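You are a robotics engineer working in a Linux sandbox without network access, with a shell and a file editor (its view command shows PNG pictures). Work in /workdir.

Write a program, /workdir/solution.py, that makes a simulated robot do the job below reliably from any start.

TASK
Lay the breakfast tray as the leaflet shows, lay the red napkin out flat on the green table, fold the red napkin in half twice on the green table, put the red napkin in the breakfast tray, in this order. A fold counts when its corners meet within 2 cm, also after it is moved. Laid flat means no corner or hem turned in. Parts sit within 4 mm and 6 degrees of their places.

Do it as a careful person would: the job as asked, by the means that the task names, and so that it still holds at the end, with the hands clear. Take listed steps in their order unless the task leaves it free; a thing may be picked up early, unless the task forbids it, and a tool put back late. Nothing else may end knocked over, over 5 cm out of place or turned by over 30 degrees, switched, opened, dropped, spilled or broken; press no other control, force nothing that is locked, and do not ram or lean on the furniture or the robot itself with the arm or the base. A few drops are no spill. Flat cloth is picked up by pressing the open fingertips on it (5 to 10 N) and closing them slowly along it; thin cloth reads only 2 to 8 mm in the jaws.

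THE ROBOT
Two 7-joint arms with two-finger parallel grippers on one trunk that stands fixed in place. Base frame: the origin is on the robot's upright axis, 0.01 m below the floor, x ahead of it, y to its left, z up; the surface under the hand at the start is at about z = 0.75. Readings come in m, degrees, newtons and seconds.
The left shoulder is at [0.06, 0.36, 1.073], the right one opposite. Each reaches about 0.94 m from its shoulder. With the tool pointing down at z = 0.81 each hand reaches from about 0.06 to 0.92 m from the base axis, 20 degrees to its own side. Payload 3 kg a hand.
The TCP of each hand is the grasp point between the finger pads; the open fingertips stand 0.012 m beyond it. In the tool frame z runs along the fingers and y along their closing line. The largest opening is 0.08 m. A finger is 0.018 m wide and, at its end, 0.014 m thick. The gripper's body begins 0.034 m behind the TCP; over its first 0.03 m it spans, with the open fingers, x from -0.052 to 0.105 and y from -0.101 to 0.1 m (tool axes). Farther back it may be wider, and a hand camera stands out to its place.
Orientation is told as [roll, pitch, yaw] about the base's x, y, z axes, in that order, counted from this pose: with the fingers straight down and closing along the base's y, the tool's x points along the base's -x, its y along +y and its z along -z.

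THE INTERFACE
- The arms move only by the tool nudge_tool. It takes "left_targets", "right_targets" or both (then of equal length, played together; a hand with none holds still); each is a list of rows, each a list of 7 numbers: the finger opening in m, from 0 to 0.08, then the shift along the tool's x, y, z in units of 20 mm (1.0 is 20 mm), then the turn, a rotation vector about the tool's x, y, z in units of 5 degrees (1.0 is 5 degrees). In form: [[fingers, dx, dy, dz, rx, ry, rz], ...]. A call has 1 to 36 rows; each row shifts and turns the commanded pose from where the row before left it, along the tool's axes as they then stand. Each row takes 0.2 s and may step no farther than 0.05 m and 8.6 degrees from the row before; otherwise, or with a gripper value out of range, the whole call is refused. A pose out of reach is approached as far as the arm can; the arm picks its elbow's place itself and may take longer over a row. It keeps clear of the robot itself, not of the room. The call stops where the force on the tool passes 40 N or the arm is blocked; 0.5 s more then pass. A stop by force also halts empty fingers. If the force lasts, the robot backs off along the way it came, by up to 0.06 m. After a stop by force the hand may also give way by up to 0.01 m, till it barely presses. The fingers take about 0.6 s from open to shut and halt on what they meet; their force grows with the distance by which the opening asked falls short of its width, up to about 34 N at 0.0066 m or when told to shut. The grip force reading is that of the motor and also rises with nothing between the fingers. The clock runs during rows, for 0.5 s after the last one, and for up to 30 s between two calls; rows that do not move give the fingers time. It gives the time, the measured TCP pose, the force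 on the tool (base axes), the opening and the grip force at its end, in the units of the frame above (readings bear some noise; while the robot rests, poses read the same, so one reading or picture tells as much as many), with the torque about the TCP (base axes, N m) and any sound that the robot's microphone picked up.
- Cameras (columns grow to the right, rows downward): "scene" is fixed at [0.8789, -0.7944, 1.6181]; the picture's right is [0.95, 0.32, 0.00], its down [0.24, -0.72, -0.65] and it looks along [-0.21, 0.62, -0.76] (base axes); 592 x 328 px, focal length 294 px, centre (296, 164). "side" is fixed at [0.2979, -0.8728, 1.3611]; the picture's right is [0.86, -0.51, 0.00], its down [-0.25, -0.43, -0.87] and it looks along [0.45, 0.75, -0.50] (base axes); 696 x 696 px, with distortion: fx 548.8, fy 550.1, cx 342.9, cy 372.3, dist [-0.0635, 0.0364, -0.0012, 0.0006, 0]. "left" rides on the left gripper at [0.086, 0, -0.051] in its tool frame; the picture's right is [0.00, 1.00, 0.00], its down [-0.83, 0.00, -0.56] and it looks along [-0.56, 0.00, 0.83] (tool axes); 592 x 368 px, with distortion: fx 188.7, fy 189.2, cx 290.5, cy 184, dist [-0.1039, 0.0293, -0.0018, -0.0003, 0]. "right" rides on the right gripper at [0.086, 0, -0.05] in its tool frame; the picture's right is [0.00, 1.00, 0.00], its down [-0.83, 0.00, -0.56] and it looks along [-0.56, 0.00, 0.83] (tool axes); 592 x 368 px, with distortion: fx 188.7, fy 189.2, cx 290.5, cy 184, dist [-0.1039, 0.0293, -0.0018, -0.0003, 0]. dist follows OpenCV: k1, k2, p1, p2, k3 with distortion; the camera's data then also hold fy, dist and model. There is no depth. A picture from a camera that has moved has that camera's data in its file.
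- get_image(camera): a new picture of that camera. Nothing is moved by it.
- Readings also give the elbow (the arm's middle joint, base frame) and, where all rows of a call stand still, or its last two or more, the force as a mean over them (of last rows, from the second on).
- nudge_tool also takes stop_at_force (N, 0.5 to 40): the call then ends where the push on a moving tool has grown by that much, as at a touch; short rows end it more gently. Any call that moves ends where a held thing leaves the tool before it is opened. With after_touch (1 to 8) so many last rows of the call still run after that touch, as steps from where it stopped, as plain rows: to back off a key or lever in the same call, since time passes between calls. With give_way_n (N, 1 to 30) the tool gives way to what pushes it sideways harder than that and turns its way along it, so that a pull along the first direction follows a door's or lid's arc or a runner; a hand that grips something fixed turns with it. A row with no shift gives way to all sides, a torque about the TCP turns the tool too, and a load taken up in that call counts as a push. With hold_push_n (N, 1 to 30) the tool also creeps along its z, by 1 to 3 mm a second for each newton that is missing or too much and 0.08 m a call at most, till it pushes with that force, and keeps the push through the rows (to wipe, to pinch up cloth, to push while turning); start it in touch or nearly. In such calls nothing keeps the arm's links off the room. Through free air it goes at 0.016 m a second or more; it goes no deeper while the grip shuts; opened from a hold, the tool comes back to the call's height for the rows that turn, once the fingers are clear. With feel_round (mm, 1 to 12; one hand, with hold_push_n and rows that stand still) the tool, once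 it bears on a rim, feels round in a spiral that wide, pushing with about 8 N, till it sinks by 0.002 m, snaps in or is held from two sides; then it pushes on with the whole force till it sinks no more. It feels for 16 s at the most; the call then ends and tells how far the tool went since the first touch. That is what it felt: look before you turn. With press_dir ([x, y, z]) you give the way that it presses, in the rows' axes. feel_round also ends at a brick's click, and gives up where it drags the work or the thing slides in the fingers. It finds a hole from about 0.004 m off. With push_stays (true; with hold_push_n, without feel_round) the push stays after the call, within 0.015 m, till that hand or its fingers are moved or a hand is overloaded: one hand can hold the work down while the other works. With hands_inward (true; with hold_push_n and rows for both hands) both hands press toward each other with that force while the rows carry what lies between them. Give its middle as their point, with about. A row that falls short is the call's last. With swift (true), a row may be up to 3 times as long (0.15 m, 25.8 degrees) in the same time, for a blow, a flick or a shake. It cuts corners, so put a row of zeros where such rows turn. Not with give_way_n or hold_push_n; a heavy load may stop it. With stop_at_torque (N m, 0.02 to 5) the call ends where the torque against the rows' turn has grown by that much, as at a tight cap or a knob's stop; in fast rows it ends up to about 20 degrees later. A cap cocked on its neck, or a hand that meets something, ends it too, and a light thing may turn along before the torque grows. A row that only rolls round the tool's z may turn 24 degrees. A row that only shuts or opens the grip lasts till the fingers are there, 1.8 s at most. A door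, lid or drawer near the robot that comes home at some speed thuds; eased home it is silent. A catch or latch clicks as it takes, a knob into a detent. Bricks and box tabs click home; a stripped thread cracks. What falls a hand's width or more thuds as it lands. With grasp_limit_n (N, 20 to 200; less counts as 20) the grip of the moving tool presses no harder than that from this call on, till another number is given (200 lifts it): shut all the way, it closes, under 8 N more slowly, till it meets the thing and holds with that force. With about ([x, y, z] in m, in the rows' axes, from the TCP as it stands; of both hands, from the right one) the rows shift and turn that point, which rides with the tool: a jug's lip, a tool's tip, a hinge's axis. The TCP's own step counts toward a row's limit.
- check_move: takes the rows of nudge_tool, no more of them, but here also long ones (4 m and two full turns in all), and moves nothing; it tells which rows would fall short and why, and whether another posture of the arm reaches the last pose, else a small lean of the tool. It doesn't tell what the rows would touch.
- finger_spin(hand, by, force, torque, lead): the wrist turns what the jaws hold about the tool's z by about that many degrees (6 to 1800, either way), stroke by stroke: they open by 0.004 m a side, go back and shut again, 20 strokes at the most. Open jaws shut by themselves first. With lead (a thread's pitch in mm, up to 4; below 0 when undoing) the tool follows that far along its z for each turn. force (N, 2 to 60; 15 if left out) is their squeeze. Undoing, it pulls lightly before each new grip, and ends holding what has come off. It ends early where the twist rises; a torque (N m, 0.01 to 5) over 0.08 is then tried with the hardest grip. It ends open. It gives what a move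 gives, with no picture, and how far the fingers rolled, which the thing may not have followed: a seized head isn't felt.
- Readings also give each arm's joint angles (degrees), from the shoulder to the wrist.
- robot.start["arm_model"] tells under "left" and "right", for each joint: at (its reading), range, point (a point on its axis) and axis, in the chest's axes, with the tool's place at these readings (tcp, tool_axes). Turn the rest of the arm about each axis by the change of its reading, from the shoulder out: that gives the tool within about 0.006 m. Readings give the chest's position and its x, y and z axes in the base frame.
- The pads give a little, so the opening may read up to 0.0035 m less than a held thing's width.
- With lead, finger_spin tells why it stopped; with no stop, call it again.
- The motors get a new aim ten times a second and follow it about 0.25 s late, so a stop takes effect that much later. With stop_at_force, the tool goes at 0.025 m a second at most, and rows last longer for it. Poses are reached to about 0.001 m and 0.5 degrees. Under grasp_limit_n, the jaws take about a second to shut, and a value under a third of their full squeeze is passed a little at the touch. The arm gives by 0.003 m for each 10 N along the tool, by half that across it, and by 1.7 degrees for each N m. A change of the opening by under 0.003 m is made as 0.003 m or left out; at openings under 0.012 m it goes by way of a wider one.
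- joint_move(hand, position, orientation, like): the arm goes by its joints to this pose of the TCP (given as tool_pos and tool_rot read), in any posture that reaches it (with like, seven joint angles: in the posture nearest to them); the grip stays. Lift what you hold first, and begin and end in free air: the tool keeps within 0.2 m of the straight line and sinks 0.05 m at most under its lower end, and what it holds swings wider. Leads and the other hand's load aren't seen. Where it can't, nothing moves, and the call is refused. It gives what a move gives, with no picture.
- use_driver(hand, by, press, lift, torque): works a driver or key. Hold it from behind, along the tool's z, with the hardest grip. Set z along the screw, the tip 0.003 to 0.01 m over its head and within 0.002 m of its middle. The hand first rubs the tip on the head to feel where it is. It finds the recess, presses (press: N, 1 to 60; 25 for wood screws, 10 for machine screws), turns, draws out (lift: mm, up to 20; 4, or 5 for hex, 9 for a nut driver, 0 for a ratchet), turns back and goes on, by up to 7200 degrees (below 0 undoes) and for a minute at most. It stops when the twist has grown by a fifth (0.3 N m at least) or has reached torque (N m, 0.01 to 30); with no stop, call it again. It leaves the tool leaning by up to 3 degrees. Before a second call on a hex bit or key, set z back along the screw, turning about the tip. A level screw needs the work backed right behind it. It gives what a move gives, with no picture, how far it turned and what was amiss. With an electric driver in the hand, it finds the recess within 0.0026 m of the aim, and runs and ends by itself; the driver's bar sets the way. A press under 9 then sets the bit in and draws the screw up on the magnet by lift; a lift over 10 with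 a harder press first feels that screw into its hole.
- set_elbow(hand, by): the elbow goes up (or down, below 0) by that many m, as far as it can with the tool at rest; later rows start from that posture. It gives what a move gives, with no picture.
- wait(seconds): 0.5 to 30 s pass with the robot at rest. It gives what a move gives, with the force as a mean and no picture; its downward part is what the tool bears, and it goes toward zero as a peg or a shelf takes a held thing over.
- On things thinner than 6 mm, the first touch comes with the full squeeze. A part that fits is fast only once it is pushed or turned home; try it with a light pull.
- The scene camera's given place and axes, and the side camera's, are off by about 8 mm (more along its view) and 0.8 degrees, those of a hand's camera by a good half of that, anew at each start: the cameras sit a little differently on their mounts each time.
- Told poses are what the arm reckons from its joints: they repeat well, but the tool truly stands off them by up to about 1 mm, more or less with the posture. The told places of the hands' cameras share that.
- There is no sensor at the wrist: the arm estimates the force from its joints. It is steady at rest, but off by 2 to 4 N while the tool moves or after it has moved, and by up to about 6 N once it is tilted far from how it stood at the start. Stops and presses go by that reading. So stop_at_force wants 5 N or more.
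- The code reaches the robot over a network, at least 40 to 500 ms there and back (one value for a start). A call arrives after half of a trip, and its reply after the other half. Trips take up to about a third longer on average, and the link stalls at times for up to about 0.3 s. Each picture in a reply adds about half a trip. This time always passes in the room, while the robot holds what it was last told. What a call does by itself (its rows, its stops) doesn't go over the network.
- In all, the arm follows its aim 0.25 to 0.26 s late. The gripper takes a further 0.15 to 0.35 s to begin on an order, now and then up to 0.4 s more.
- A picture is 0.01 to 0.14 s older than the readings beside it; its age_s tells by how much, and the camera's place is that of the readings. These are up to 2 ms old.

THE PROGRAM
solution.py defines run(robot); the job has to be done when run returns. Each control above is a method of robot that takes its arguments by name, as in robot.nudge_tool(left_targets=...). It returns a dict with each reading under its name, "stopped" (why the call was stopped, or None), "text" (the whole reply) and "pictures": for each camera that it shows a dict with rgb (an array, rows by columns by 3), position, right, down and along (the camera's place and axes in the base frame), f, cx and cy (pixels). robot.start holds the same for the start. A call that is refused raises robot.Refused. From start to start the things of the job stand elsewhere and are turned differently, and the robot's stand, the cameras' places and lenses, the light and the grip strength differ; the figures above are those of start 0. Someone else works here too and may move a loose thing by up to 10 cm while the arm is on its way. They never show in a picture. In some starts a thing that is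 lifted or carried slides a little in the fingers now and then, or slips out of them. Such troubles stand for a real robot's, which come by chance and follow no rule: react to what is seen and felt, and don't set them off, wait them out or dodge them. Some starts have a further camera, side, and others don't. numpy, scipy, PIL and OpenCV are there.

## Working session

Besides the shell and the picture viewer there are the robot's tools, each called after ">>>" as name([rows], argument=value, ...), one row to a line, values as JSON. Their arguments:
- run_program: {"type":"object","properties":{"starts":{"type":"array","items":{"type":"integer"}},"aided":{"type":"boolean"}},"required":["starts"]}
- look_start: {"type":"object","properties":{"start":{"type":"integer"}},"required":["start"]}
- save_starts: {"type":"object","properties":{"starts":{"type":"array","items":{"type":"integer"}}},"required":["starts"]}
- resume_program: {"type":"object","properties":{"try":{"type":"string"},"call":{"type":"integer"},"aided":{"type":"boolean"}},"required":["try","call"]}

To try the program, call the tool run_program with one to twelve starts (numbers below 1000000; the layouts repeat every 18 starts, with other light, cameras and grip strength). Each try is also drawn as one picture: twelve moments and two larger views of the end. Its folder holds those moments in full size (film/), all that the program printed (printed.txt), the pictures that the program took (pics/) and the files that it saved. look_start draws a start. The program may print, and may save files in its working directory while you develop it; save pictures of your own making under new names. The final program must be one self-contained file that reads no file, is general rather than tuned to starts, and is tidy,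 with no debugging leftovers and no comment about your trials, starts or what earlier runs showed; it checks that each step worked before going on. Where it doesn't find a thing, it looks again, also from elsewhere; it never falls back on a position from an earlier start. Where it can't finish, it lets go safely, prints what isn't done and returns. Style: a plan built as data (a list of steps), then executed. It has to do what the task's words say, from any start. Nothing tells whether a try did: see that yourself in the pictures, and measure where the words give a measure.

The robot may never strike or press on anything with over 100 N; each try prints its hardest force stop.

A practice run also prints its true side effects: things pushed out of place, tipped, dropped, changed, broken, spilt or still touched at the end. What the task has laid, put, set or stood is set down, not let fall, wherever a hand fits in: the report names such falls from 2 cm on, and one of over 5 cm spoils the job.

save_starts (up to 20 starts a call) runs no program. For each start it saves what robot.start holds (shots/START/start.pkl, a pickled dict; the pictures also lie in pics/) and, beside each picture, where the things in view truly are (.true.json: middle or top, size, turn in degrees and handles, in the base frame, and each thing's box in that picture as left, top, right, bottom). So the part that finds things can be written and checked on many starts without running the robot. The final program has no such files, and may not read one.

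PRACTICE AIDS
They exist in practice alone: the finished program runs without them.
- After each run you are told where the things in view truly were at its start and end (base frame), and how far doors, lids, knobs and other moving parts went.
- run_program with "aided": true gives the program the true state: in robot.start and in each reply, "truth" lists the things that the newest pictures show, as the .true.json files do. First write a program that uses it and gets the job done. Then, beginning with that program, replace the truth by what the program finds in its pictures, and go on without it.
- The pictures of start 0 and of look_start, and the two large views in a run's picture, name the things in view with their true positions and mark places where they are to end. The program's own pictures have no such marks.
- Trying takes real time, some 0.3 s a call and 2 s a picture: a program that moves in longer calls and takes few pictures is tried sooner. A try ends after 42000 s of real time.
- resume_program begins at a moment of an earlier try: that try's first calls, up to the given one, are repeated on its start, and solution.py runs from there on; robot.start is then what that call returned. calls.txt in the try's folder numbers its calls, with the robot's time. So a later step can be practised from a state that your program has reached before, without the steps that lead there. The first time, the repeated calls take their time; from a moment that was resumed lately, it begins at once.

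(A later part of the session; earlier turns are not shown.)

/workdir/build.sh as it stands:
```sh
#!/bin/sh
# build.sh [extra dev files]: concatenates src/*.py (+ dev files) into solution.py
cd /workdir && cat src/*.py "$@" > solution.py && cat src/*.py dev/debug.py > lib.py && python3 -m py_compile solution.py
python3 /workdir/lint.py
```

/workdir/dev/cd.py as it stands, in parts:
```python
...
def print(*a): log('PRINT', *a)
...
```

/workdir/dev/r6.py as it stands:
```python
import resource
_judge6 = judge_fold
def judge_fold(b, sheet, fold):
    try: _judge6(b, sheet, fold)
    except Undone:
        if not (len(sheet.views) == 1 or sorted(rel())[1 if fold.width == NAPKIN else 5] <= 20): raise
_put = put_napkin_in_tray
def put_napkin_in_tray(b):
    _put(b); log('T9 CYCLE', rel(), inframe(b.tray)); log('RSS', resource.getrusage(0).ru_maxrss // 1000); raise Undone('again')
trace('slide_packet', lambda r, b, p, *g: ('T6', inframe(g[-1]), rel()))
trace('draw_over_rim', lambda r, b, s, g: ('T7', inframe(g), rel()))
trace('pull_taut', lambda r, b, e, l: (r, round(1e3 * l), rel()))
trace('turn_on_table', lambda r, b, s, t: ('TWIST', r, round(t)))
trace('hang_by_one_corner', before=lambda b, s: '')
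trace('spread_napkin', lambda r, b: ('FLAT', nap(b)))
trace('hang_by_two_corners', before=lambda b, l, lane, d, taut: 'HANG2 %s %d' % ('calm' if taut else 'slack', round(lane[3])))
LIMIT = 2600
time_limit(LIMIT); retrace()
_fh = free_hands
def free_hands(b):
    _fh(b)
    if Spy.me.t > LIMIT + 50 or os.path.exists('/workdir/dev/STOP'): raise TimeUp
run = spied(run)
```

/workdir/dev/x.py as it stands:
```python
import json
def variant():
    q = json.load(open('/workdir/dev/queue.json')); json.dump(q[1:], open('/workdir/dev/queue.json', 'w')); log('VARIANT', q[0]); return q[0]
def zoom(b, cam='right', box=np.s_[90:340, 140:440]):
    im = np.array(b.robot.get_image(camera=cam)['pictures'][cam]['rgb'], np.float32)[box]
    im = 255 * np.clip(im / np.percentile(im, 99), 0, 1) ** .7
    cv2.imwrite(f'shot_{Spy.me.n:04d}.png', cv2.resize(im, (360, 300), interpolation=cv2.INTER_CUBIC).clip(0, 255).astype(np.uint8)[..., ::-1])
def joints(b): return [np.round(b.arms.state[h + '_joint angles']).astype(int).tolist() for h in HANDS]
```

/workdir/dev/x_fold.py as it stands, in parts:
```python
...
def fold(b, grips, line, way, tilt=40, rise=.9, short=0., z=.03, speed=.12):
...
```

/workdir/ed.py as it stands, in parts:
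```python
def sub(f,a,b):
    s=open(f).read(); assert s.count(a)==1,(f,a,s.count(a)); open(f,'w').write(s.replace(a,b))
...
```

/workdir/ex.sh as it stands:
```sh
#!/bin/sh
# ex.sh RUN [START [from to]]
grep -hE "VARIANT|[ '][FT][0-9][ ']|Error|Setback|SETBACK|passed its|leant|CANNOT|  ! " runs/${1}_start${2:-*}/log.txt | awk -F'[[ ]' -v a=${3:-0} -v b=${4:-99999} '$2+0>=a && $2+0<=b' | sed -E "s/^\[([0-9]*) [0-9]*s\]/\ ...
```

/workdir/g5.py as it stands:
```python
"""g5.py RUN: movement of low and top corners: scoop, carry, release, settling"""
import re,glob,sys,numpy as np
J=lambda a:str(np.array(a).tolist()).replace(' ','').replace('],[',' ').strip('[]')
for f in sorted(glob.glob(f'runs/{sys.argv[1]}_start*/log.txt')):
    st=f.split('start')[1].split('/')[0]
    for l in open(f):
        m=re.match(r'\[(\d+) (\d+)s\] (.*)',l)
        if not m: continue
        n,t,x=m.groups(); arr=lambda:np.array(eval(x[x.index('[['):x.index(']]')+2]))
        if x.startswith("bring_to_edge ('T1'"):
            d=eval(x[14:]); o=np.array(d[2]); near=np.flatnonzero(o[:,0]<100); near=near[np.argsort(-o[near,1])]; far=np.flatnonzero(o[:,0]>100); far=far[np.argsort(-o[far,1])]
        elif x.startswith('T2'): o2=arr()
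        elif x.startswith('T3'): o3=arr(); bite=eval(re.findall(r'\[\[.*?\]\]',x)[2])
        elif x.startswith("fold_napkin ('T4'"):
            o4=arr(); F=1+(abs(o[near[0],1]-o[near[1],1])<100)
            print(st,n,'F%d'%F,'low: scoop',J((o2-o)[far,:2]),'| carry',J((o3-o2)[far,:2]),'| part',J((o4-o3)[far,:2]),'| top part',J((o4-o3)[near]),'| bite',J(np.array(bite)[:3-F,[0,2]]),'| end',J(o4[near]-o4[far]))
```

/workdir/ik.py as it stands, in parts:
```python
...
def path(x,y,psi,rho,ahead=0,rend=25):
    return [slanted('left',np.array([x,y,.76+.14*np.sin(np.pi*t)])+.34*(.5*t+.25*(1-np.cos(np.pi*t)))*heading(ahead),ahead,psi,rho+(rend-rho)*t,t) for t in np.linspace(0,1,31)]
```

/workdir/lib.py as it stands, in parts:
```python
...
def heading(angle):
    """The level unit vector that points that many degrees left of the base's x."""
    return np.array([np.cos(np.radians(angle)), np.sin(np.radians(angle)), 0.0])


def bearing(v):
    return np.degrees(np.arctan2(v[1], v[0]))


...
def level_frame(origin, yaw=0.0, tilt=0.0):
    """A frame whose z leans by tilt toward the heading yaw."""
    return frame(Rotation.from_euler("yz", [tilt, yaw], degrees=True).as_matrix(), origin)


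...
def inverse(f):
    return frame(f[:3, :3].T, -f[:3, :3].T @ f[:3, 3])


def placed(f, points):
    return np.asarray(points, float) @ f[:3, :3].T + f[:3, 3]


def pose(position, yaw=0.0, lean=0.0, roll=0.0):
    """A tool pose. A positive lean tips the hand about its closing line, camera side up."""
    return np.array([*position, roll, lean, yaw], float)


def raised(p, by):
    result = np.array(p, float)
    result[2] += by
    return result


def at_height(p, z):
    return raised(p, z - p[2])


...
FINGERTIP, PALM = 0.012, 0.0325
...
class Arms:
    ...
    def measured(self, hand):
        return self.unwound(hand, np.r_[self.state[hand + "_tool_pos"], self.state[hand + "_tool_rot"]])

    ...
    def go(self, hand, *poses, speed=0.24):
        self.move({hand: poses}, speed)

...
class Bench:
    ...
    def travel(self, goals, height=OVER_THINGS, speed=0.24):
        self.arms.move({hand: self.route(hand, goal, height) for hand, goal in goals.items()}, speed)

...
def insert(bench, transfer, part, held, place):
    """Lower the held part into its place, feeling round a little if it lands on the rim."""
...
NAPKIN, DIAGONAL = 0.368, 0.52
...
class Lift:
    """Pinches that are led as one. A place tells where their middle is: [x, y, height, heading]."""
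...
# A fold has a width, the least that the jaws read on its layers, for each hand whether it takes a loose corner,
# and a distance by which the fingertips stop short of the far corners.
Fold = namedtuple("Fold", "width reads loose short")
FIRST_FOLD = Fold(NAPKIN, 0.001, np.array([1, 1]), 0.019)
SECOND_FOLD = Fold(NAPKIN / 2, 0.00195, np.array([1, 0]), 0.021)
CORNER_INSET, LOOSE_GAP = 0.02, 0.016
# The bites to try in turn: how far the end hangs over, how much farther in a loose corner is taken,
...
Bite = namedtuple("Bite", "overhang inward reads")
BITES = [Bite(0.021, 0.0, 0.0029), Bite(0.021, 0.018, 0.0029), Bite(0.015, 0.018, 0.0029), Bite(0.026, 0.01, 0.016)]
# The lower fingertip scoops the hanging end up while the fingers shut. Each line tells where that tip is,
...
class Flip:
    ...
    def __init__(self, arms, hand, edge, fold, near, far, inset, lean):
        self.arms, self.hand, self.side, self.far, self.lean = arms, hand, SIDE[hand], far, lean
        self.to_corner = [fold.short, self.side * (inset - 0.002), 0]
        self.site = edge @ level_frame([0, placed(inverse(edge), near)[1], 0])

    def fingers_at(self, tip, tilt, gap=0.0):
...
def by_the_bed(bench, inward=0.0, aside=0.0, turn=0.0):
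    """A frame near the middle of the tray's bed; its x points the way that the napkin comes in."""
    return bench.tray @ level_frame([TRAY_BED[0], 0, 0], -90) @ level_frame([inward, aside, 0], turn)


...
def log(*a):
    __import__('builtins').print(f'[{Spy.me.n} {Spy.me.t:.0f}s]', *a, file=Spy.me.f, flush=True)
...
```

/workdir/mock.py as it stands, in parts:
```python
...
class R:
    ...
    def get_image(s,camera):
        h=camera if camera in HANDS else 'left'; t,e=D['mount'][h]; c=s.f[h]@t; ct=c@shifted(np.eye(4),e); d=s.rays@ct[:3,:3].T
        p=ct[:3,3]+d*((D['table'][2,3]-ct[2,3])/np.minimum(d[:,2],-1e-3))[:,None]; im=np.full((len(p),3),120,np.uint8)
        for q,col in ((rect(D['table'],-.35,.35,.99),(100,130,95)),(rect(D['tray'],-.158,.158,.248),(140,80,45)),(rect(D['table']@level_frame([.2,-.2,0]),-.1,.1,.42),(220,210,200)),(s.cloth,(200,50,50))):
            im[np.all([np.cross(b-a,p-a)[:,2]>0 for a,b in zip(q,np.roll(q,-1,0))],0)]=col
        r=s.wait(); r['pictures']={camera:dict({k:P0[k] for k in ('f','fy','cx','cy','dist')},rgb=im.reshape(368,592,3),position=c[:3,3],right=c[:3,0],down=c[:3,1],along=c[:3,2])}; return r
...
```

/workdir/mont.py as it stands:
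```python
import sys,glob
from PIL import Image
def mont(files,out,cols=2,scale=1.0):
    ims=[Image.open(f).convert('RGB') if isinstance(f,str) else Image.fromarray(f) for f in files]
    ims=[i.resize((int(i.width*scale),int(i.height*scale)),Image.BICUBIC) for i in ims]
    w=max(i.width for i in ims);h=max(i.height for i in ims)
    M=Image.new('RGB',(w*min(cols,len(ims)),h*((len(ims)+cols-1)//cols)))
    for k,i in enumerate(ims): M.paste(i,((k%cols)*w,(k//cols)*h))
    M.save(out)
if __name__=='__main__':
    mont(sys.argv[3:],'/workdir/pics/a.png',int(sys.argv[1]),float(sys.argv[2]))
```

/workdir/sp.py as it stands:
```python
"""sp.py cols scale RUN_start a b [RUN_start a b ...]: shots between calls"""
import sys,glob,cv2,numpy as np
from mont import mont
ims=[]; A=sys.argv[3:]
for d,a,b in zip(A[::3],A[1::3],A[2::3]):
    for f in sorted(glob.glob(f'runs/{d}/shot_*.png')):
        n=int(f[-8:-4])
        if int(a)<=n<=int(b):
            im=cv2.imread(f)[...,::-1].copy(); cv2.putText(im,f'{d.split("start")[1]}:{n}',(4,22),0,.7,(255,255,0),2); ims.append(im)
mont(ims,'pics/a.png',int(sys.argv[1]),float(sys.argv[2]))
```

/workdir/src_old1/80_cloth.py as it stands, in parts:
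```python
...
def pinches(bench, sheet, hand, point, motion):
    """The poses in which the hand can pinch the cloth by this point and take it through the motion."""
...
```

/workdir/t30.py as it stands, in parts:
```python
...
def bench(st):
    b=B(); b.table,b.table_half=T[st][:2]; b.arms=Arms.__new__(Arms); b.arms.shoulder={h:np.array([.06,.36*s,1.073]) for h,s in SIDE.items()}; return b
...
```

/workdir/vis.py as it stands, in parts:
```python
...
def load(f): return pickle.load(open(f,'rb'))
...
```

```bash
cd /workdir; for r in 150 151 152; do ./ex.sh $r 7 | head -20; done
```

```text
7   ! set_elbow [left hand OOR: row 1]
10 VARIANT {path: [[1 0.06] [0.8 0.15] [0.45 0.15] [0.25 0.11] [0.1 0.06]]}
13 T7 before ([[11 1 1] [10 0 2] [4 -4 8]] [-418 8 0]) 80.0
19 T7 nipped ([[10 2 1] [10 0 2] [5 -5 4]] [-409 5 0]) 2.8
21 T7 led ([[10 0 2] [10 -1 3] [6 -5 7]] [-391 10 0]) 2.8
22 T7 led ([[10 2 1] [11 2 2] [7 -3 5]] [-259 2 0]) 2.8
23 T7 led ([[10 2 1] [13 1 2] [12 -7 2]] [-179 7 0]) 2.8
24 T7 led ([[4 5 1] [9 5 4] [7 -6 9]] [-166 1 0]) 2.8
25 T7 led ([[3 4 26] [10 4 28] [9 -6 31]] [-144 12 2]) 2.8
26 T7 led ([[13 3 6] [18 3 4] [17 -7 7]] [-134 18 22]) 2.8
28 T7 open ([[13 3 5] [18 3 3] [18 -6 6]] [-134 18 23]) 79.8
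38 T6 [[-125 0 11] [-118 -1 12] [-119 -9 13] [-136 -5 6]] [6 11 13 9 18 19])
38 T9 ([[11 5 5] [17 4 6] [17 -5 7]] [-136 -5 6]) [6 11 13 9 18 19]
7   ! set_elbow [left hand OOR: row 1]
10 VARIANT {path: [[1 0.06] [1 0.2] [0.8 0.25] [0.6 0.23] [0.35 0.16] [0.12 0.07]]}
13 T7 before ([[11 1 1] [10 0 2] [4 -4 8]] [-418 8 0]) 80.0
19 T7 nipped ([[11 2 1] [10 0 2] [6 -5 4]] [-410 5 0]) 2.8
21 T7 led ([[10 1 2] [10 0 3] [6 -5 6]] [-393 10 0]) 2.8
22 T7 led ([[1 12 1] [-3 15 12] [-9 5 14]] [-264 7 0]) 2.8
23 T7 led ([[-22 8 17] [-26 11 27] [-31 1 30]] [-184 11 35]) 2.8
24 T7 led ([[-25 8 16] [-29 10 27] [-33 -1 29]] [-126 15 15]) 2.8
25 T7 led ([[-15 12 0] [-8 14 4] [-11 3 1]] [-131 7 0]) 2.8
26 T7 led ([[-12 10 -6] [-7 14 -1] [-13 2 -1]] [-134 7 8]) 2.8
27 T7 led ([[-10 12 2] [-3 14 1] [-8 -3 5]] [-117 18 21]) 2.8
29 T7 open ([[-10 12 3] [-3 14 2] [-8 -4 6]] [-117 18 21]) 79.8
39 T6 [[-118 6 6] [-114 4 7] [-112 -18 9] [-113 -4 6]] [5 25 11 23 9 15])
39 T9 ([[-5 10 0] [-1 9 1] [1 -14 3]] [-113 -4 6]) [5 25 11 23 9 15]
7   ! set_elbow [left hand OOR: row 1]
10 VARIANT {path: [[1 0.04] [0.8 0.05] [0.6 0.05] [0.45 0.035] [0.15 0.03]]}
13 T7 before ([[11 1 1] [10 0 2] [4 -4 8]] [-418 8 0]) 80.0
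19 T7 nipped ([[10 1 1] [10 0 2] [6 -5 4]] [-409 5 0]) 2.8
21 T7 led ([[11 1 2] [11 1 3] [7 -4 5]] [-405 9 0]) 2.8
22 T7 led ([[10 1 2] [11 0 3] [7 -4 6]] [-344 2 0]) 2.8
23 T7 led ([[11 2 2] [11 2 3] [8 -3 6]] [-289 -2 0]) 2.8
24 T7 led ([[10 1 2] [13 0 4] [11 -5 5]] [-257 -2 0]) 2.8
25 T7 led ([[8 4 2] [12 2 5] [9 -2 12]] [-170 -3 0]) 2.8
26 T7 led ([[16 3 13] [19 1 12] [18 -4 14]] [-135 -2 17]) 2.8
28 T7 open ([[17 3 13] [19 1 12] [18 -4 14]] [-135 -2 17]) 80.0
38 T6 [[-123 1 11] [-119 -2 13] [-121 -6 13] [-135 -2 6]] [5 8 13 4 18 17])
38 T9 ([[12 3 5] [16 0 7] [15 -4 7]] [-135 -2 6]) [5 8 13 4 18 17]
```

```bash
cd /workdir
python g5.py 142 | grep F2 | cut -c1-200; for s in 90 93 95 98 101; do ./ex.sh 142 $s | grep -E "T6|T7|T9" | tail -4; done; cat src/90_napkin.py
```

```text
101 969 F2 low: scoop 0,0 0,0 | carry 6,0 7,0 | part 4,1 7,6 | top part 25,-1,-13 38,-3,-24 | bite 13,20 | end 4,4,5 13,-7,8
106 822 F2 low: scoop 0,0 0,0 | carry 7,0 13,3 | part 0,0 1,0 | top part 30,2,-17 35,8,-34 | bite 8,16 | end 6,-9,12 22,-16,-1
90 1134 F2 low: scoop 0,0 0,0 | carry -1,0 1,-1 | part 1,0 1,0 | top part 25,0,-22 28,2,-24 | bite 18,17 | end 15,-3,8 10,1,8
93 523 F2 low: scoop 0,0 0,0 | carry 15,5 12,5 | part 1,-2 1,-1 | top part 35,5,-24 23,2,-19 | bite 12,22 | end 7,-8,8 -8,-5,7
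95 639 F2 low: scoop 0,0 0,0 | carry 5,-2 1,0 | part -1,1 0,1 | top part 19,2,-21 18,2,-18 | bite 20,13 | end 2,1,2 -2,0,7
98 749 F2 low: scoop 0,0 0,0 | carry 12,-1 14,-2 | part 1,0 0,-1 | top part 25,0,-18 33,1,-25 | bite 12,22 | end -6,-2,10 5,-5,9
98 994 F2 low: scoop 0,0 0,0 | carry -4,1 -3,2 | part 3,0 3,1 | top part 21,4,-22 24,4,-25 | bite 19,15 | end 10,-1,2 10,2,3
1161 T6 [[-123 -13 1] [-129 -2 8] [-133 -1 8] [-126 -8 1]] [14 17 6 4 10 12])
1173 T7 [[-135 2 28] [-126 14 35] [-129 17 35] [-135 6 29]] [17 18 4 4 13 14])
1181 T6 [[-128 -4 7] [-122 6 13] [-125 10 13] [-128 -1 7]] [13 15 2 5 11 13])
1183 T9 DONE [13 15 2 5 11 13] [[-128 88 7] [-117 90 13] [-116 95 13] [-126 89 7]] 272)
551 T6 [[-130 -9 2] [-132 -5 1] [-121 -6 7] [-130 0 7]] [5 11 10 13 8 11])
564 T7 [[-128 -6 35] [-130 -3 36] [-119 -3 31] [-125 3 35]] [4 10 9 12 7 10])
572 T6 [[-129 -6 8] [-132 -2 7] [-117 -3 13] [-126 2 13]] [5 13 9 16 9 10])
574 T9 DONE [5 13 9 16 9 10] [[-129 87 8] [-129 92 7] [-119 81 13] [-122 91 13]] 260)
667 T6 [[-128 -2 3] [-134 -3 3] [-128 -3 8] [-130 -3 5]] [6 5 3 7 4 3])
680 T7 [[-128 -2 32] [-132 -3 34] [-124 -5 35] [-125 -3 34]] [4 6 4 9 7 3])
688 T6 [[-128 -1 9] [-132 -2 9] [-123 -4 14] [-125 -2 12]] [4 8 4 11 8 4])
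690 T9 DONE [4 8 4 11 8 4] [[-125 90 9] [-129 92 9] [-123 84 14] [-124 87 12]] 262)
1022 T6 [[-132 -2 5] [-132 -3 3] [-125 -10 1] [-127 -7 1]] [2 12 8 10 7 4])
1035 T7 [[-128 0 38] [-130 1 34] [-126 -7 31] [-128 -4 31]] [5 10 8 9 6 3])
1043 T6 [[-128 3 13] [-128 3 10] [-124 -3 8] [-126 0 7]] [3 8 7 8 5 3])
1045 T9 DONE [3 8 7 8 5 3] [[-122 92 13] [-122 93 10] [-124 86 8] [-123 89 7]] 268)
996 T6 [[-130 -9 6] [-132 7 9] [-122 -10 3] [-125 -7 2]] [16 9 7 20 17 4])
1008 T7 [[-133 -15 38] [-136 -2 40] [-129 -18 33] [-131 -14 34]] [13 7 5 19 14 5])
1016 T6 [[-126 -4 13] [-130 9 15] [-121 -7 10] [-124 -3 9]] [13 7 5 19 15 5])
1018 T9 DONE [13 7 5 19 15 5] [[-126 86 13] [-120 97 15] [-125 80 10] [-125 85 9]] 267)
# ---------------------------------------------------------------- spreading the napkin

NARROW_GAP, WIDE_GAP = 0.048, 0.066
ALMOST_OPEN = 0.85
BY_A_HEM = Drape(0.36, 0.37, 0.39, 0.04, [face_to_face(0.33, -90), side_by_side(-0.165), side_by_side(0.165)])
BY_A_DIAGONAL = Drape(0.29, 0.48, 0.32, 0.05, [])
BY_A_CORNER = Drape(0.46, 0.2, 0.47, 0.03, [])
SHAKING_HEIGHT = 0.42


def hem_likeness(first, second):
    """How much two corners of the outline look like the ends of one hem, from 0 to 1."""
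    ends = [a.squareness * (1 + 2 * np.exp(-(angle_between(a.sides, b.point - a.point).min() / 18) ** 2))
            for a, b in ((first, second), (second, first))]
    return (sum(ends) + 4 * np.exp(-((norm(first.point - second.point) - NAPKIN) / 0.13) ** 2)) / 10


def count_near(point, others):
    return sum(norm(p[:2] - point[:2]) < 0.09 for p in others)


def has_room(bench, hand, pinch):
    """Whether the hand gets to this pinch on the table or in the tray's bed, clear of other things."""
    tips = placed(tool_frame(pinch.pose), finger_points(pinch.gap))
    return (bench.room(hand, pinch.pose) > 0 and bench.within_edges(tips).min() > 0.002
            and bench.clearance(tips) > -TRAY_FLOOR - 0.004
            and norm(bench.arms.outward(hand, pinch.pose)) > LOW_RANGE[0] - 0.03)


def corner_pinches(bench, sheet, hand, corner, toward, turn):
    """The pinches of a corner after which the hand can turn that much, each with its cost, the best first.

    Narrow jaws take the top layer alone. They open wider where they close aslant to the weave or have missed.
    """
    side = min(corner.sides, key=lambda direction: angle_between(direction, toward))
    options = []
    for askew in range(0, 360, 15):
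        gap = min(NARROW_GAP + 0.006 * (count_near(corner.point, bench.tried) + (20 < askew % 90 < 70)), WIDE_GAP)
        yaw = wrapped(bearing(side) + 90 + askew, MIDDLE_YAW[hand])
        site = sheet.pinch_site(corner.point, yaw, gap) if abs(yaw + turn - MIDDLE_YAW[hand]) < 115 else None
        if site is None:
            continue
        still = np.sign((site - corner.point) @ heading(yaw + 90))
        pinch = Pinch(bench.reaching(hand, at_height(site, bench.top + FINGERTIP), yaw), gap, still)
        costs = [0.04 * (askew % 180 > 0 and corner.squareness > SQUARE_ENOUGH / 2), abs(wrapped(askew, 0, 180)) / 2000,
                 norm(site - corner.point), 2 * max(EASY_RANGE[0] - norm(bench.arms.outward(hand, site)), 0),
                 abs(yaw + turn) / 20000, abs(pinch.pose[4]) / 600, 0.02 * bench.times_tried(pinch.pose)]
        if has_room(bench, hand, pinch):
            options.append((sum(costs), pinch))
    return sorted(options, key=lambda option: option[0])


def promise(bench, pair):
    """How well a lift by these two corners should go, given what has been tried."""
    return hem_likeness(*pair) - 0.06 * sum(count_near(corner.point, bench.tried + bench.last_held) for corner in pair)


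def lanes_for_hems(bench):
    """The best lanes for laying the napkin by a hem, away from the robot and toward it."""
    facings = bearing(bench.table[:, 0]) + np.arange(-30, 21, 10)
    return [find_lanes(bench, side_by_side(0), BY_A_HEM, facings + way)[0][1] for way in (0, 180)]


def slide_on_table(bench, sheet, motion):
    """Press on the napkin with both hands and take it through this level motion; tells whether they could."""
    turn = bearing(motion[:, 0])
    for askew in (0, -15, 15, -30, 30, -45, 45):
        presses = {}
        for hand, side in SIDE.items():
            outward = side * heading(90 - turn / 2 + askew)
            for distance in np.arange(0.06, 0.15, 0.01):
                press = Pinch(pose(sheet.middle + distance * outward + FINGERTIP * UP, bearing(-outward)), 0.02, 0)
                if (sheet.chart.read(sheet.depth, press.pose[:3]) > 0.028 and has_room(bench, hand, press)
                        and has_room(bench, hand, press._replace(pose=carried(press.pose, motion)))):
                    presses[hand] = press
        if len(presses) < 2:
            continue
        hands = Lift(bench, presses, 0)
        start = hands.place
        goal = np.r_[placed(motion, start[:3]), turn]
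        if hands.fits(start, goal):
            hands.get_ready(ELBOW_OUT)
            if hands.can_pass(start, goal):
                motions = [level_frame(place[:3], place[3]) @ level_frame(-start[:3])
                           for place in np.linspace(start, goal, 8)[1:]]
                hands.press_and_slide(dict.fromkeys(HANDS, motions))
                bench.napkin, bench.facing = placed(motion, sheet.middle), bench.facing + turn
                for poses in bench.tried, bench.last_held:
                    poses[:] = [carried(p, motion) for p in poses]
                return True
    return False


def turn_on_table(bench, sheet, turn):
    """Turn the napkin, on the way to where it has most room; tells whether the hands could."""
    shift = np.mean(lanes_for_hems(bench), axis=0)[:2] - sheet.middle[:2]
    goal = sheet.middle + np.r_[np.clip(shift, -0.06, 0.06), 0]
    return any(slide_on_table(bench, sheet, level_frame(goal, share * turn) @ level_frame(-sheet.middle))
               for share in (1, 0.7))


def bring_hem_round(bench, sheet):
    """Turn the napkin till its most promising hem can be lifted; gives its outline.

    The far hem is laid with the longest run, so a near one goes there, too, once it has been laid in vain.
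    """
    def turn_for(pair):
        across = np.cross(pair[0].point - pair[1].point, UP)
        turn = -bearing(across * np.sign(across @ (pair[0].point - sheet.middle)))
        in_vain = sheet.openness > ALMOST_OPEN and all(count_near(corner.point, bench.last_held) for corner in pair)
        return np.clip(turn, -80, 80) if 50 < abs(turn) <= (180 if in_vain else 130) else 0

    for _ in range(2):
        best = max(combinations(sheet.corners, 2), default=None,
                   key=lambda pair: promise(bench, pair) - 0.04 * bool(turn_for(pair)))
        if not (best and hem_likeness(*best) > 0.55 and turn_for(best) and turn_on_table(bench, sheet, turn_for(best))):
            break
        sheet = look_at_napkin(bench)
    return sheet


def lifts_by_two_corners(bench, sheet, turn_over):
    """Lifts by two corners of the outline that lie about side by side, the most promising first.

    The held hem leads, unless the napkin is to be turned over. A mere bundle is not laid close to the near edge.
    """
    pairs = [(a, b) for a, b in product(sheet.corners, repeat=2)
             if norm(a.point - b.point) > 0.2 and abs(bearing(a.point - b.point) - 90) < 60]
    away, toward = lanes_for_hems(bench)
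    for left, right in sorted(pairs, key=lambda pair: -promise(bench, pair))[:8]:
        ahead = bearing(left.point - right.point) - 90
        behind_hem = (sheet.middle - left.point) @ heading(ahead)
        taut = hem_likeness(left, right) > 0.6 and abs(norm(left.point - right.point) - NAPKIN) < 0.018
        is_near = behind_hem > (0.02 if bench.within_edges(toward[:3]) > 0.12 else 0.08)
        lane = toward if is_near != turn_over else away
        turn = wrapped(lane[3], 0, 180) - ahead
        options = product(corner_pinches(bench, sheet, "left", left, right.point - left.point, turn)[:12],
                          corner_pinches(bench, sheet, "right", right, left.point - right.point, turn)[:12])
        lifts = (Lift(bench, {"left": a, "right": b}, lane[3] - turn)
                 for (_, a), (_, b) in sorted(options, key=lambda pair: pair[0][0] + pair[1][0]))
        for lift in islice((lift for lift in lifts if lift.span() > LEAST_SPAN and lift.fits(lift.place)), 2):
            length = NAPKIN + FINGERTIP - abs((lift.place[:3] - left.point) @ heading(ahead))
            drape = BY_A_HEM._replace(length=length, run=length)
            if lift.fits(*way_up(lift, lane), *descent(lane, drape)):
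                yield lift, lane, drape, taut


def way_up(lift, lane):
    return behind(lift.place, 0, 0.3), behind(lane, 0.17, SHAKING_HEIGHT)


def hang_by_two_corners(bench, lift, lane, drape, taut):
    """Lift the napkin, shake it out unless it hangs taut, and lay it down with a long run if there is room for one."""
    lift.take()
    times = {hand: count_near(pinch.pose, bench.last_held) + 1 + (bench.arms.opening(hand) > ONE_LAYER_READS)
             for hand, pinch in lift.pinches.items()}
    lift.lead(*way_up(lift, lane), speed=0.2)
    span = lift.span()
    if not taut:
        lift.shake(-0.08 * UP)
        lift.check()
        lift.stretch()
        lift.shake(-0.09 * bench.table[:3, 0])
    hanging = BY_A_DIAGONAL if lift.span() + 2 * drape.length > 2.9 * NAPKIN else drape
    for way in ways_to_lay(bench, lift.stance(), hanging, [lane[3]]):
        if lift.can_pass(*descent(*way)):
            lane, drape = way
            break
    else:
        lift.set_apart(span)
    lift.lay(behind(lane, SPLAY, drape.height), drape._replace(run=drape.run - SPLAY), 0.15)
    lift.let_go_of_hem()
    lift.rise()
    bench.tried, bench.last_held = [], [bench.arms.aim[hand] for hand in HANDS for _ in range(times[hand])]


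def hang_by_one_corner(bench, sheet):
    """Lift the napkin by one point and lay it across the table at full length: its far tip is then a corner."""
    options = []
    for hand in HANDS:
        stance = {hand: pose([0, 0, 0], MIDDLE_YAW[hand])}
        tightness, lane = find_lanes(bench, stance, BY_A_CORNER, (-105, -90, -75, 75, 90, 105))[0]
        options += [(cost - 0.02 * corner.squareness + 0.05 * tightness, hand, pinch, lane) for corner in sheet.corners
                    for cost, pinch in corner_pinches(bench, sheet, hand, corner, sheet.middle - corner.point, 0)]
    if not options:
        raise Setback("no hand can take the napkin where it lies")
    _, hand, pinch, lane = min(options, key=lambda option: option[0])
    lift = Lift(bench, {hand: pinch}, lane[3] + pinch.pose[5] - MIDDLE_YAW[hand])
    lift.get_ready(ELBOW_UP)
    lift.take()
    lift.lead(behind(lift.place, 0, 0.3), behind(lane, 0.25, 0.53), speed=0.2)
    lift.shake(-0.1 * UP)
    lift.check()
    lift.lay(lane, BY_A_CORNER, 0.17)
    lift.push_over()
    bench.tried, bench.last_held, bench.outcomes = [], [], []


def uncover(bench, part):
    """Lift the napkin off the part and lay it back toward its own middle."""
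    sheet, hidden = Sheet(bench, bench.views), at_height(bench.parts[part][:3, 3], bench.top)
    away = unit(sheet.middle - hidden)
    beside = [Corner(hidden + distance * away, [away], 0) for distance in (0.08, 0.1, 0.12)]
    bench.note_heights()
    options = [(cost + norm(spot.point - hidden), hand, pinch) for spot, hand in product(beside, HANDS)
               for cost, pinch in corner_pinches(bench, sheet, hand, spot, away, 0)]
    if options:
        _, hand, pinch = min(options, key=lambda option: option[0])
        lift = Lift(bench, {hand: pinch._replace(still=0)}, bearing(away))
        lift.get_ready(ELBOW_UP)
        lift.take()
        lift.lead(behind(lift.place, 0, 0.12), behind(lift.place, -0.08, 0.12), behind(lift.place, -0.12, 0.05),
                  speed=0.06)
        lift.push_over()


def take_off_tray(bench, sheet):
    """Pinch the napkin in its middle, well away from the tray's rim, and bring it to the open table."""
    goal = placed(folding_place(bench, FIRST_FOLD), [NAPKIN / 2 + 0.08, 0, 0])
    way = bearing(goal - sheet.middle)
    lift = Lift(bench, {"right": Pinch(pose(sheet.middle + UP * FINGERTIP, MIDDLE_YAW["right"]), WIDE_GAP)}, way)
    lift.get_ready(ELBOW_OUT)
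    lift.take()
    end = np.r_[goal[:2], 0.05, way]
    lift.lead(behind(lift.place, -0.04, 0.15), behind(end, 0.15, 0.2), end, speed=0.08)
    lift.push_over()
    bench.napkin = goal


def shake_out(bench, sheet):
    """Lift the napkin by two corners, or by one where that isn't possible or has not opened it for long.

    If it has often come out almost flat, it is turned over: a corner that curls under then curls up.
    """
    if bench.chart.read(bench.on_tray, sheet.middle):
        return take_off_tray(bench, sheet)
    bench.outcomes.append(sheet.openness > ALMOST_OPEN)
    if len(bench.outcomes) < 10 or any(bench.outcomes[-10:]):
        sheet = bring_hem_round(bench, sheet)
        turn_over = bench.outcomes[-1] and sum(bench.outcomes) % 6 == 5
        for lift, lane, drape, taut in islice(lifts_by_two_corners(bench, sheet, turn_over), 5):
            lift.get_ready(ELBOW_UP)
            if lift.can_pass(*way_up(lift, lane), *descent(lane, drape)):
                return hang_by_two_corners(bench, lift, lane, drape, taut)
    hang_by_one_corner(bench, sheet)


def pressing(bench, hand, point, inward, stroke):
    """Shut fingertips on the cloth, as near to the point as they can stand and then go outward by the stroke."""
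    for inset, yaw in product(np.arange(0, 0.11, 0.015), (90, 45, 0)):
        site = at_height(point + inset * inward, bench.top + FINGERTIP)
        end = Pinch(bench.reaching(hand, site, bearing(bench.table[:, 0]) - SIDE[hand] * yaw), 0.0, 0)
        start = end._replace(pose=carried(end.pose, level_frame(stroke * inward)))
        if has_room(bench, hand, end) and has_room(bench, hand, start):
            return start
    return None


def pull_taut(bench, ends, slack):
    """Hold one end down and stroke this much slack out toward the other, which has more room; tells if it could."""
    off_things = bench.chart.distance_to(bench.fixed > 0)
    fixed, loose = sorted(ends, key=lambda end: min(bench.within_edges(end), bench.chart.read(off_things, end),
                                                    end[0] - EASY_RANGE[0] + 0.05))
    way = unit(loose - fixed)
    holder, stroker = HANDS if way[1] < 0 else HANDS[::-1]
    presses = {holder: pressing(bench, holder, fixed + 0.03 * way, way, 0),
               stroker: pressing(bench, stroker, loose - max(0.015, 0.03 - slack) * way, -way, slack)}
    if any(press is None for press in presses.values()):
        return False
    hands = Lift(bench, presses, 0)
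    hands.get_ready(ELBOW_OUT)
    if not hands.can_pass(hands.place):
        return False
    hands.press_and_slide({holder: [np.eye(4)], stroker: [level_frame(slack * way)]})
    return True


def smooth_out(bench):
    """Pull an almost open napkin along its shorter diagonal till it lies flat and square; gives its outline."""
    pulled = np.zeros(2)
    for pulls_left in range(4, -1, -1):
        sheet = look_at_napkin(bench)
        corners, _, tips, stray, bluntness = sheet.quadrangle(0)
        ends = corners if stray < 0.012 else tips
        diagonals = norm(ends[:2] - ends[2:])
        shorter = diagonals.argmin()
        slack = (diagonals.max() if is_flat(sheet) else DIAGONAL + 0.008) - diagonals[shorter]
        helps = (sheet.openness > ALMOST_OPEN and bluntness.max() < 0.02 and 0.007 < slack < 0.06
                 and abs(diagonals[shorter] - pulled[shorter]) > 0.003)
        if not (helps and pulls_left and pull_taut(bench, ends[shorter::2], slack)):
            break
        pulled[shorter] = diagonals[shorter]
    return sheet


def spread_napkin(bench):
    """Hang the napkin from its corners, lay it down and smooth it, till it lies flat."""
    bench.map_table(bench.look_around(STANDPOINTS[0]))
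    for _ in range(8):
        sheet = smooth_out(bench)
        leeway = np.interp(sum(bench.outcomes), (4, 10), (0, 0.004))
        if is_flat(sheet, leeway):
            bench.tried, bench.outcomes, bench.facing = [], [], bearing(bench.table[:, 0])
            return
        shake_out(bench, sheet)
    raise Setback("the napkin does not lie flat")
```

```bash
cd /workdir && W=330 ./ex.sh 146 120 1125 1146 | grep -v T0; python sp.py 4 1.0 146_start120 1130 1146 2>&1 | tail -1; python sq.py 146 120 | cut -c1-1500
```

```text
1129 T1 [[[-22 165] [-21 -174]] [[349 191] [352 -176]]] [[344 193 8] [-20 182 -10] [-9 -190 -14] [353 -168 9]] [364 521 361 372 512 363] [0.258 0.01 0.736])
1129 T1 lean [24 20] (0.021 0.0 0.0029))
1137 T2 4 r32 [[344 193 8] [-20 182 -11] [-15 -188 10] [353 -168 9]] [80.0 80.0] 
1140 T2 7 r26 [[344 193 8] [-20 182 -12] [2 -183 37] [353 -168 9]] [0.0 2.0] ([[8 -39 -24] [15 1 13]] [[34 14 19 162 -72 40 42] [28 14 20 161 -86 36 44]])
ValueError: max() iterable argument is empty
120: one=29=28 x=34 x @no=48=68 @=89=85 @=86=96 
   | 506FLAT@1043 870<hem neatly>=98=94=79=84 @=95=92 
   | 1104FLAT@2288 1326<hem neatly>=97=92=97=97 @=78 x=78=9 
   | 1558FLAT@3289 1687F1[12,17] 1745F2[19] 1779F2![25]=49 x=47=41=43=46=9=9 @ x 
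   | 2122FLAT@4504 2156F1[14,18] 2214F2![23] one=36=49=45=76=84
```

```bash
cd /workdir; ls runs/146_start120/shot_* 2>/dev/null | head; cat g4.py | head -20; python - <<'E'
import pickle,numpy as np
np.set_printoptions(precision=3,suppress=True,linewidth=200)
D=pickle.load(open('runs/146_start120/data.pkl','rb'))
print(D['table'],D['half'])
for n,r in D['joints']:
    if 1130<=n<=1141: print(n,np.array(r['left_tool_pos']),np.array(r['left_tool_rot']),np.array(r['left_force']),'|',np.array(r['right_tool_pos']),np.array(r['right_tool_rot']))
P=D['pics']; k=min(n for n in P if n>1100); print({a:b for a,b in P[k]['truth'].items() if 'table' in a})
E
```

```text
"""g4.py RUN_startN a b: poses, joints, forces by call"""
import sys,pickle,numpy as np
J=dict(pickle.load(open(f'runs/{sys.argv[1]}/data.pkl','rb'))['joints'])
for n in range(int(sys.argv[2]),int(sys.argv[3])+1):
    if n in J: print(n,' | '.join(' '.join('%d'%round(q) for q in np.r_[np.array(J[n][h+'_tool_pos'])*1e3,J[n][h+'_tool_rot']])+' j '+' '.join('%d'%q for q in J[n][h+'_joint angles'])+' e%d'%(100*J[n][h+'_elbow'][1])+' F%d'%np.linalg.norm(J[n][h+'_force']) for h in ('left','right')))
[[ 0.998 -0.063  0.     0.613]
 [ 0.063  0.998  0.    -0.048]
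 [ 0.     0.     1.     0.736]
 [ 0.     0.     0.     1.   ]] [0.35  0.492]
1130 [0.341 0.196 0.885] [ 16.4  23.  -79.6] [ 2.7  2.1 -0.5] | [ 0.366 -0.174  0.885] [-15.9  19.6  88. ]
1131 [0.343 0.195 0.887] [ 16.6  23.1 -79.8] [1.2 0.8 0.3] | [ 0.366 -0.174  0.885] [-15.9  19.4  88.1]
1132 [0.343 0.195 0.887] [ 16.6  23.2 -79.8] [0.6 2.4 1.2] | [ 0.366 -0.174  0.887] [-15.9  19.7  88.5]
1133 [0.244 0.168 0.788] [ 37.4  19.2 -71.9] [ 1.1  2.4 -0.6] | [ 0.265 -0.159  0.788] [-36.6  15.8  81.6]
1134 [0.257 0.17  0.744] [ 13.2  23.4 -81.1] [1.  0.9 1.2] | [ 0.277 -0.159  0.741] [-16.9  19.1  87.7]
1135 [0.278 0.171 0.739] [ 21.3  22.2 -77.9] [0.2 2.  1. ] | [ 0.293 -0.157  0.739] [-33.1  17.   82.4]
1136 [0.273 0.171 0.744] [ 18.2  23.  -79.2] [ 1.1  2.6 -0.9] | [ 0.286 -0.158  0.754] [-35.5  16.6  81.8]
1137 [0.269 0.171 0.768] [ 32.   20.5 -73.9] [2.  0.  0.8] | [ 0.284 -0.158  0.774] [-41.9  15.2  80.1]
1138 [0.251 0.17  0.757] [ 21.1  22.3 -77.9] [-0.1  1.5  1.2] | [ 0.271 -0.159  0.757] [-21.9  18.7  86.1]
1139 [0.249 0.169 0.762] [ 23.9  21.9 -76.8] [ 2.   1.5 -2.1] | [ 0.269 -0.16   0.763] [-24.7  18.   85.2]
1140 [0.252 0.17  0.767] [ 26.7  21.8 -75.8] [ 1.   1.3 -1.7] | [ 0.273 -0.16   0.768] [-26.6  17.8  84.9]
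1141 [0.251 0.169 0.757] [ 21.   22.4 -78. ] [2.1 1.4 0.4] | [ 0.271 -0.16   0.758] [-21.9  18.5  86.1]
{'green table_top': {'name': 'green table', 'top': [0.615, -0.044, 0.736], 'size': [0.96, 0.68], 'yaw': -86.0}}
```

```bash
cd /workdir && cat > /tmp/e.py <<'E'
import sys; sys.path.insert(0,'/workdir')
from ed import *
F='src/92_fold.py'
sub(F,"""# and a distance by which the fingertips stop short of the far corners.
Fold = namedtuple("Fold", "width reads loose short")
FIRST_FOLD = Fold(NAPKIN, 0.001, np.array([1, 1]), 0.019)
SECOND_FOLD = Fold(NAPKIN / 2, 0.00195, np.array([1, 0]), 0.021)
""","""# and an allowance, ahead and to the left, by which the upper half will creep back.
Fold = namedtuple("Fold", "width reads loose allowance")
FIRST_FOLD = Fold(NAPKIN, 0.001, np.array([1, 1]), np.array([0.004, 0, 0]))
SECOND_FOLD = Fold(NAPKIN / 2, 0.00195, np.array([1, 0]), np.array([0.001, 0.003, 0]))
""")
sub(F,"Bite(0.021, 0.018, 0.0029), Bite(0.015, 0.018, 0.0029),","Bite(0.015, 0.01, 0.0029), Bite(0.021, 0.018, 0.0029),")
sub(F,"""        self.to_corner = [fold.short, self.side * (inset - 0.002), 0]
        self.site = edge @ level_frame([0, placed(inverse(edge), near)[1], 0])
""","""        ahead, along, _ = placed(inverse(edge), near)
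        self.to_corner = [-ahead, self.side * (inset - 0.002), 0] - fold.allowance
        self.site = edge @ level_frame([0, along, 0])
""")
E
python /tmp/e.py; cat > dev/e25.py <<'E'
def pair(b, off=0): pass
_bd = Lift.bear_down
def _bd2(l):
    _bd(l)
    if all(p.gap == 0 for p in l.pinches.values()): log('bear', [round(float(l.arms.measured(h)[2] - l.bench.top - FINGERTIP) * 1e3, 1) for h in l.pinches])
Lift.bear_down = _bd2
_put0 = put_napkin_in_tray
def put_napkin_in_tray(b):
    _put0(b)
    y = bearing(b.tray[:, 0]); c = placed(by_the_bed(b), [-.092, -.092, 0])
    b.travel({'right': pose(at_height(c, b.top + .05) + .06 * heading(y), y)}, .1); b.robot.get_image(camera='right'); log('CLOSE')
    b.arms.go('right', raised(b.arms.aim['right'], .15))
E
sed -i 's/^LIMIT = .*/LIMIT = 2900/' dev/r6.py
./build.sh dev/debug.py dev/cd.py dev/x.py dev/ft.py dev/e25.py dev/r6.py; python - <<'E'
import sys; sys.path.insert(0,'.')
from lib import *
class B: tray=np.eye(4)
print(placed(by_the_bed(B),[-.092,-.092,0]))
E
rm -rf src_old14; cp -r src src_old14; df -h /workdir | tail -1; ls dev/STOP 2>/dev/null
```

```text
long lines 4
[-0.126  0.092  0.   ]
/dev/vda        252G   12G   70G  15% /
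```

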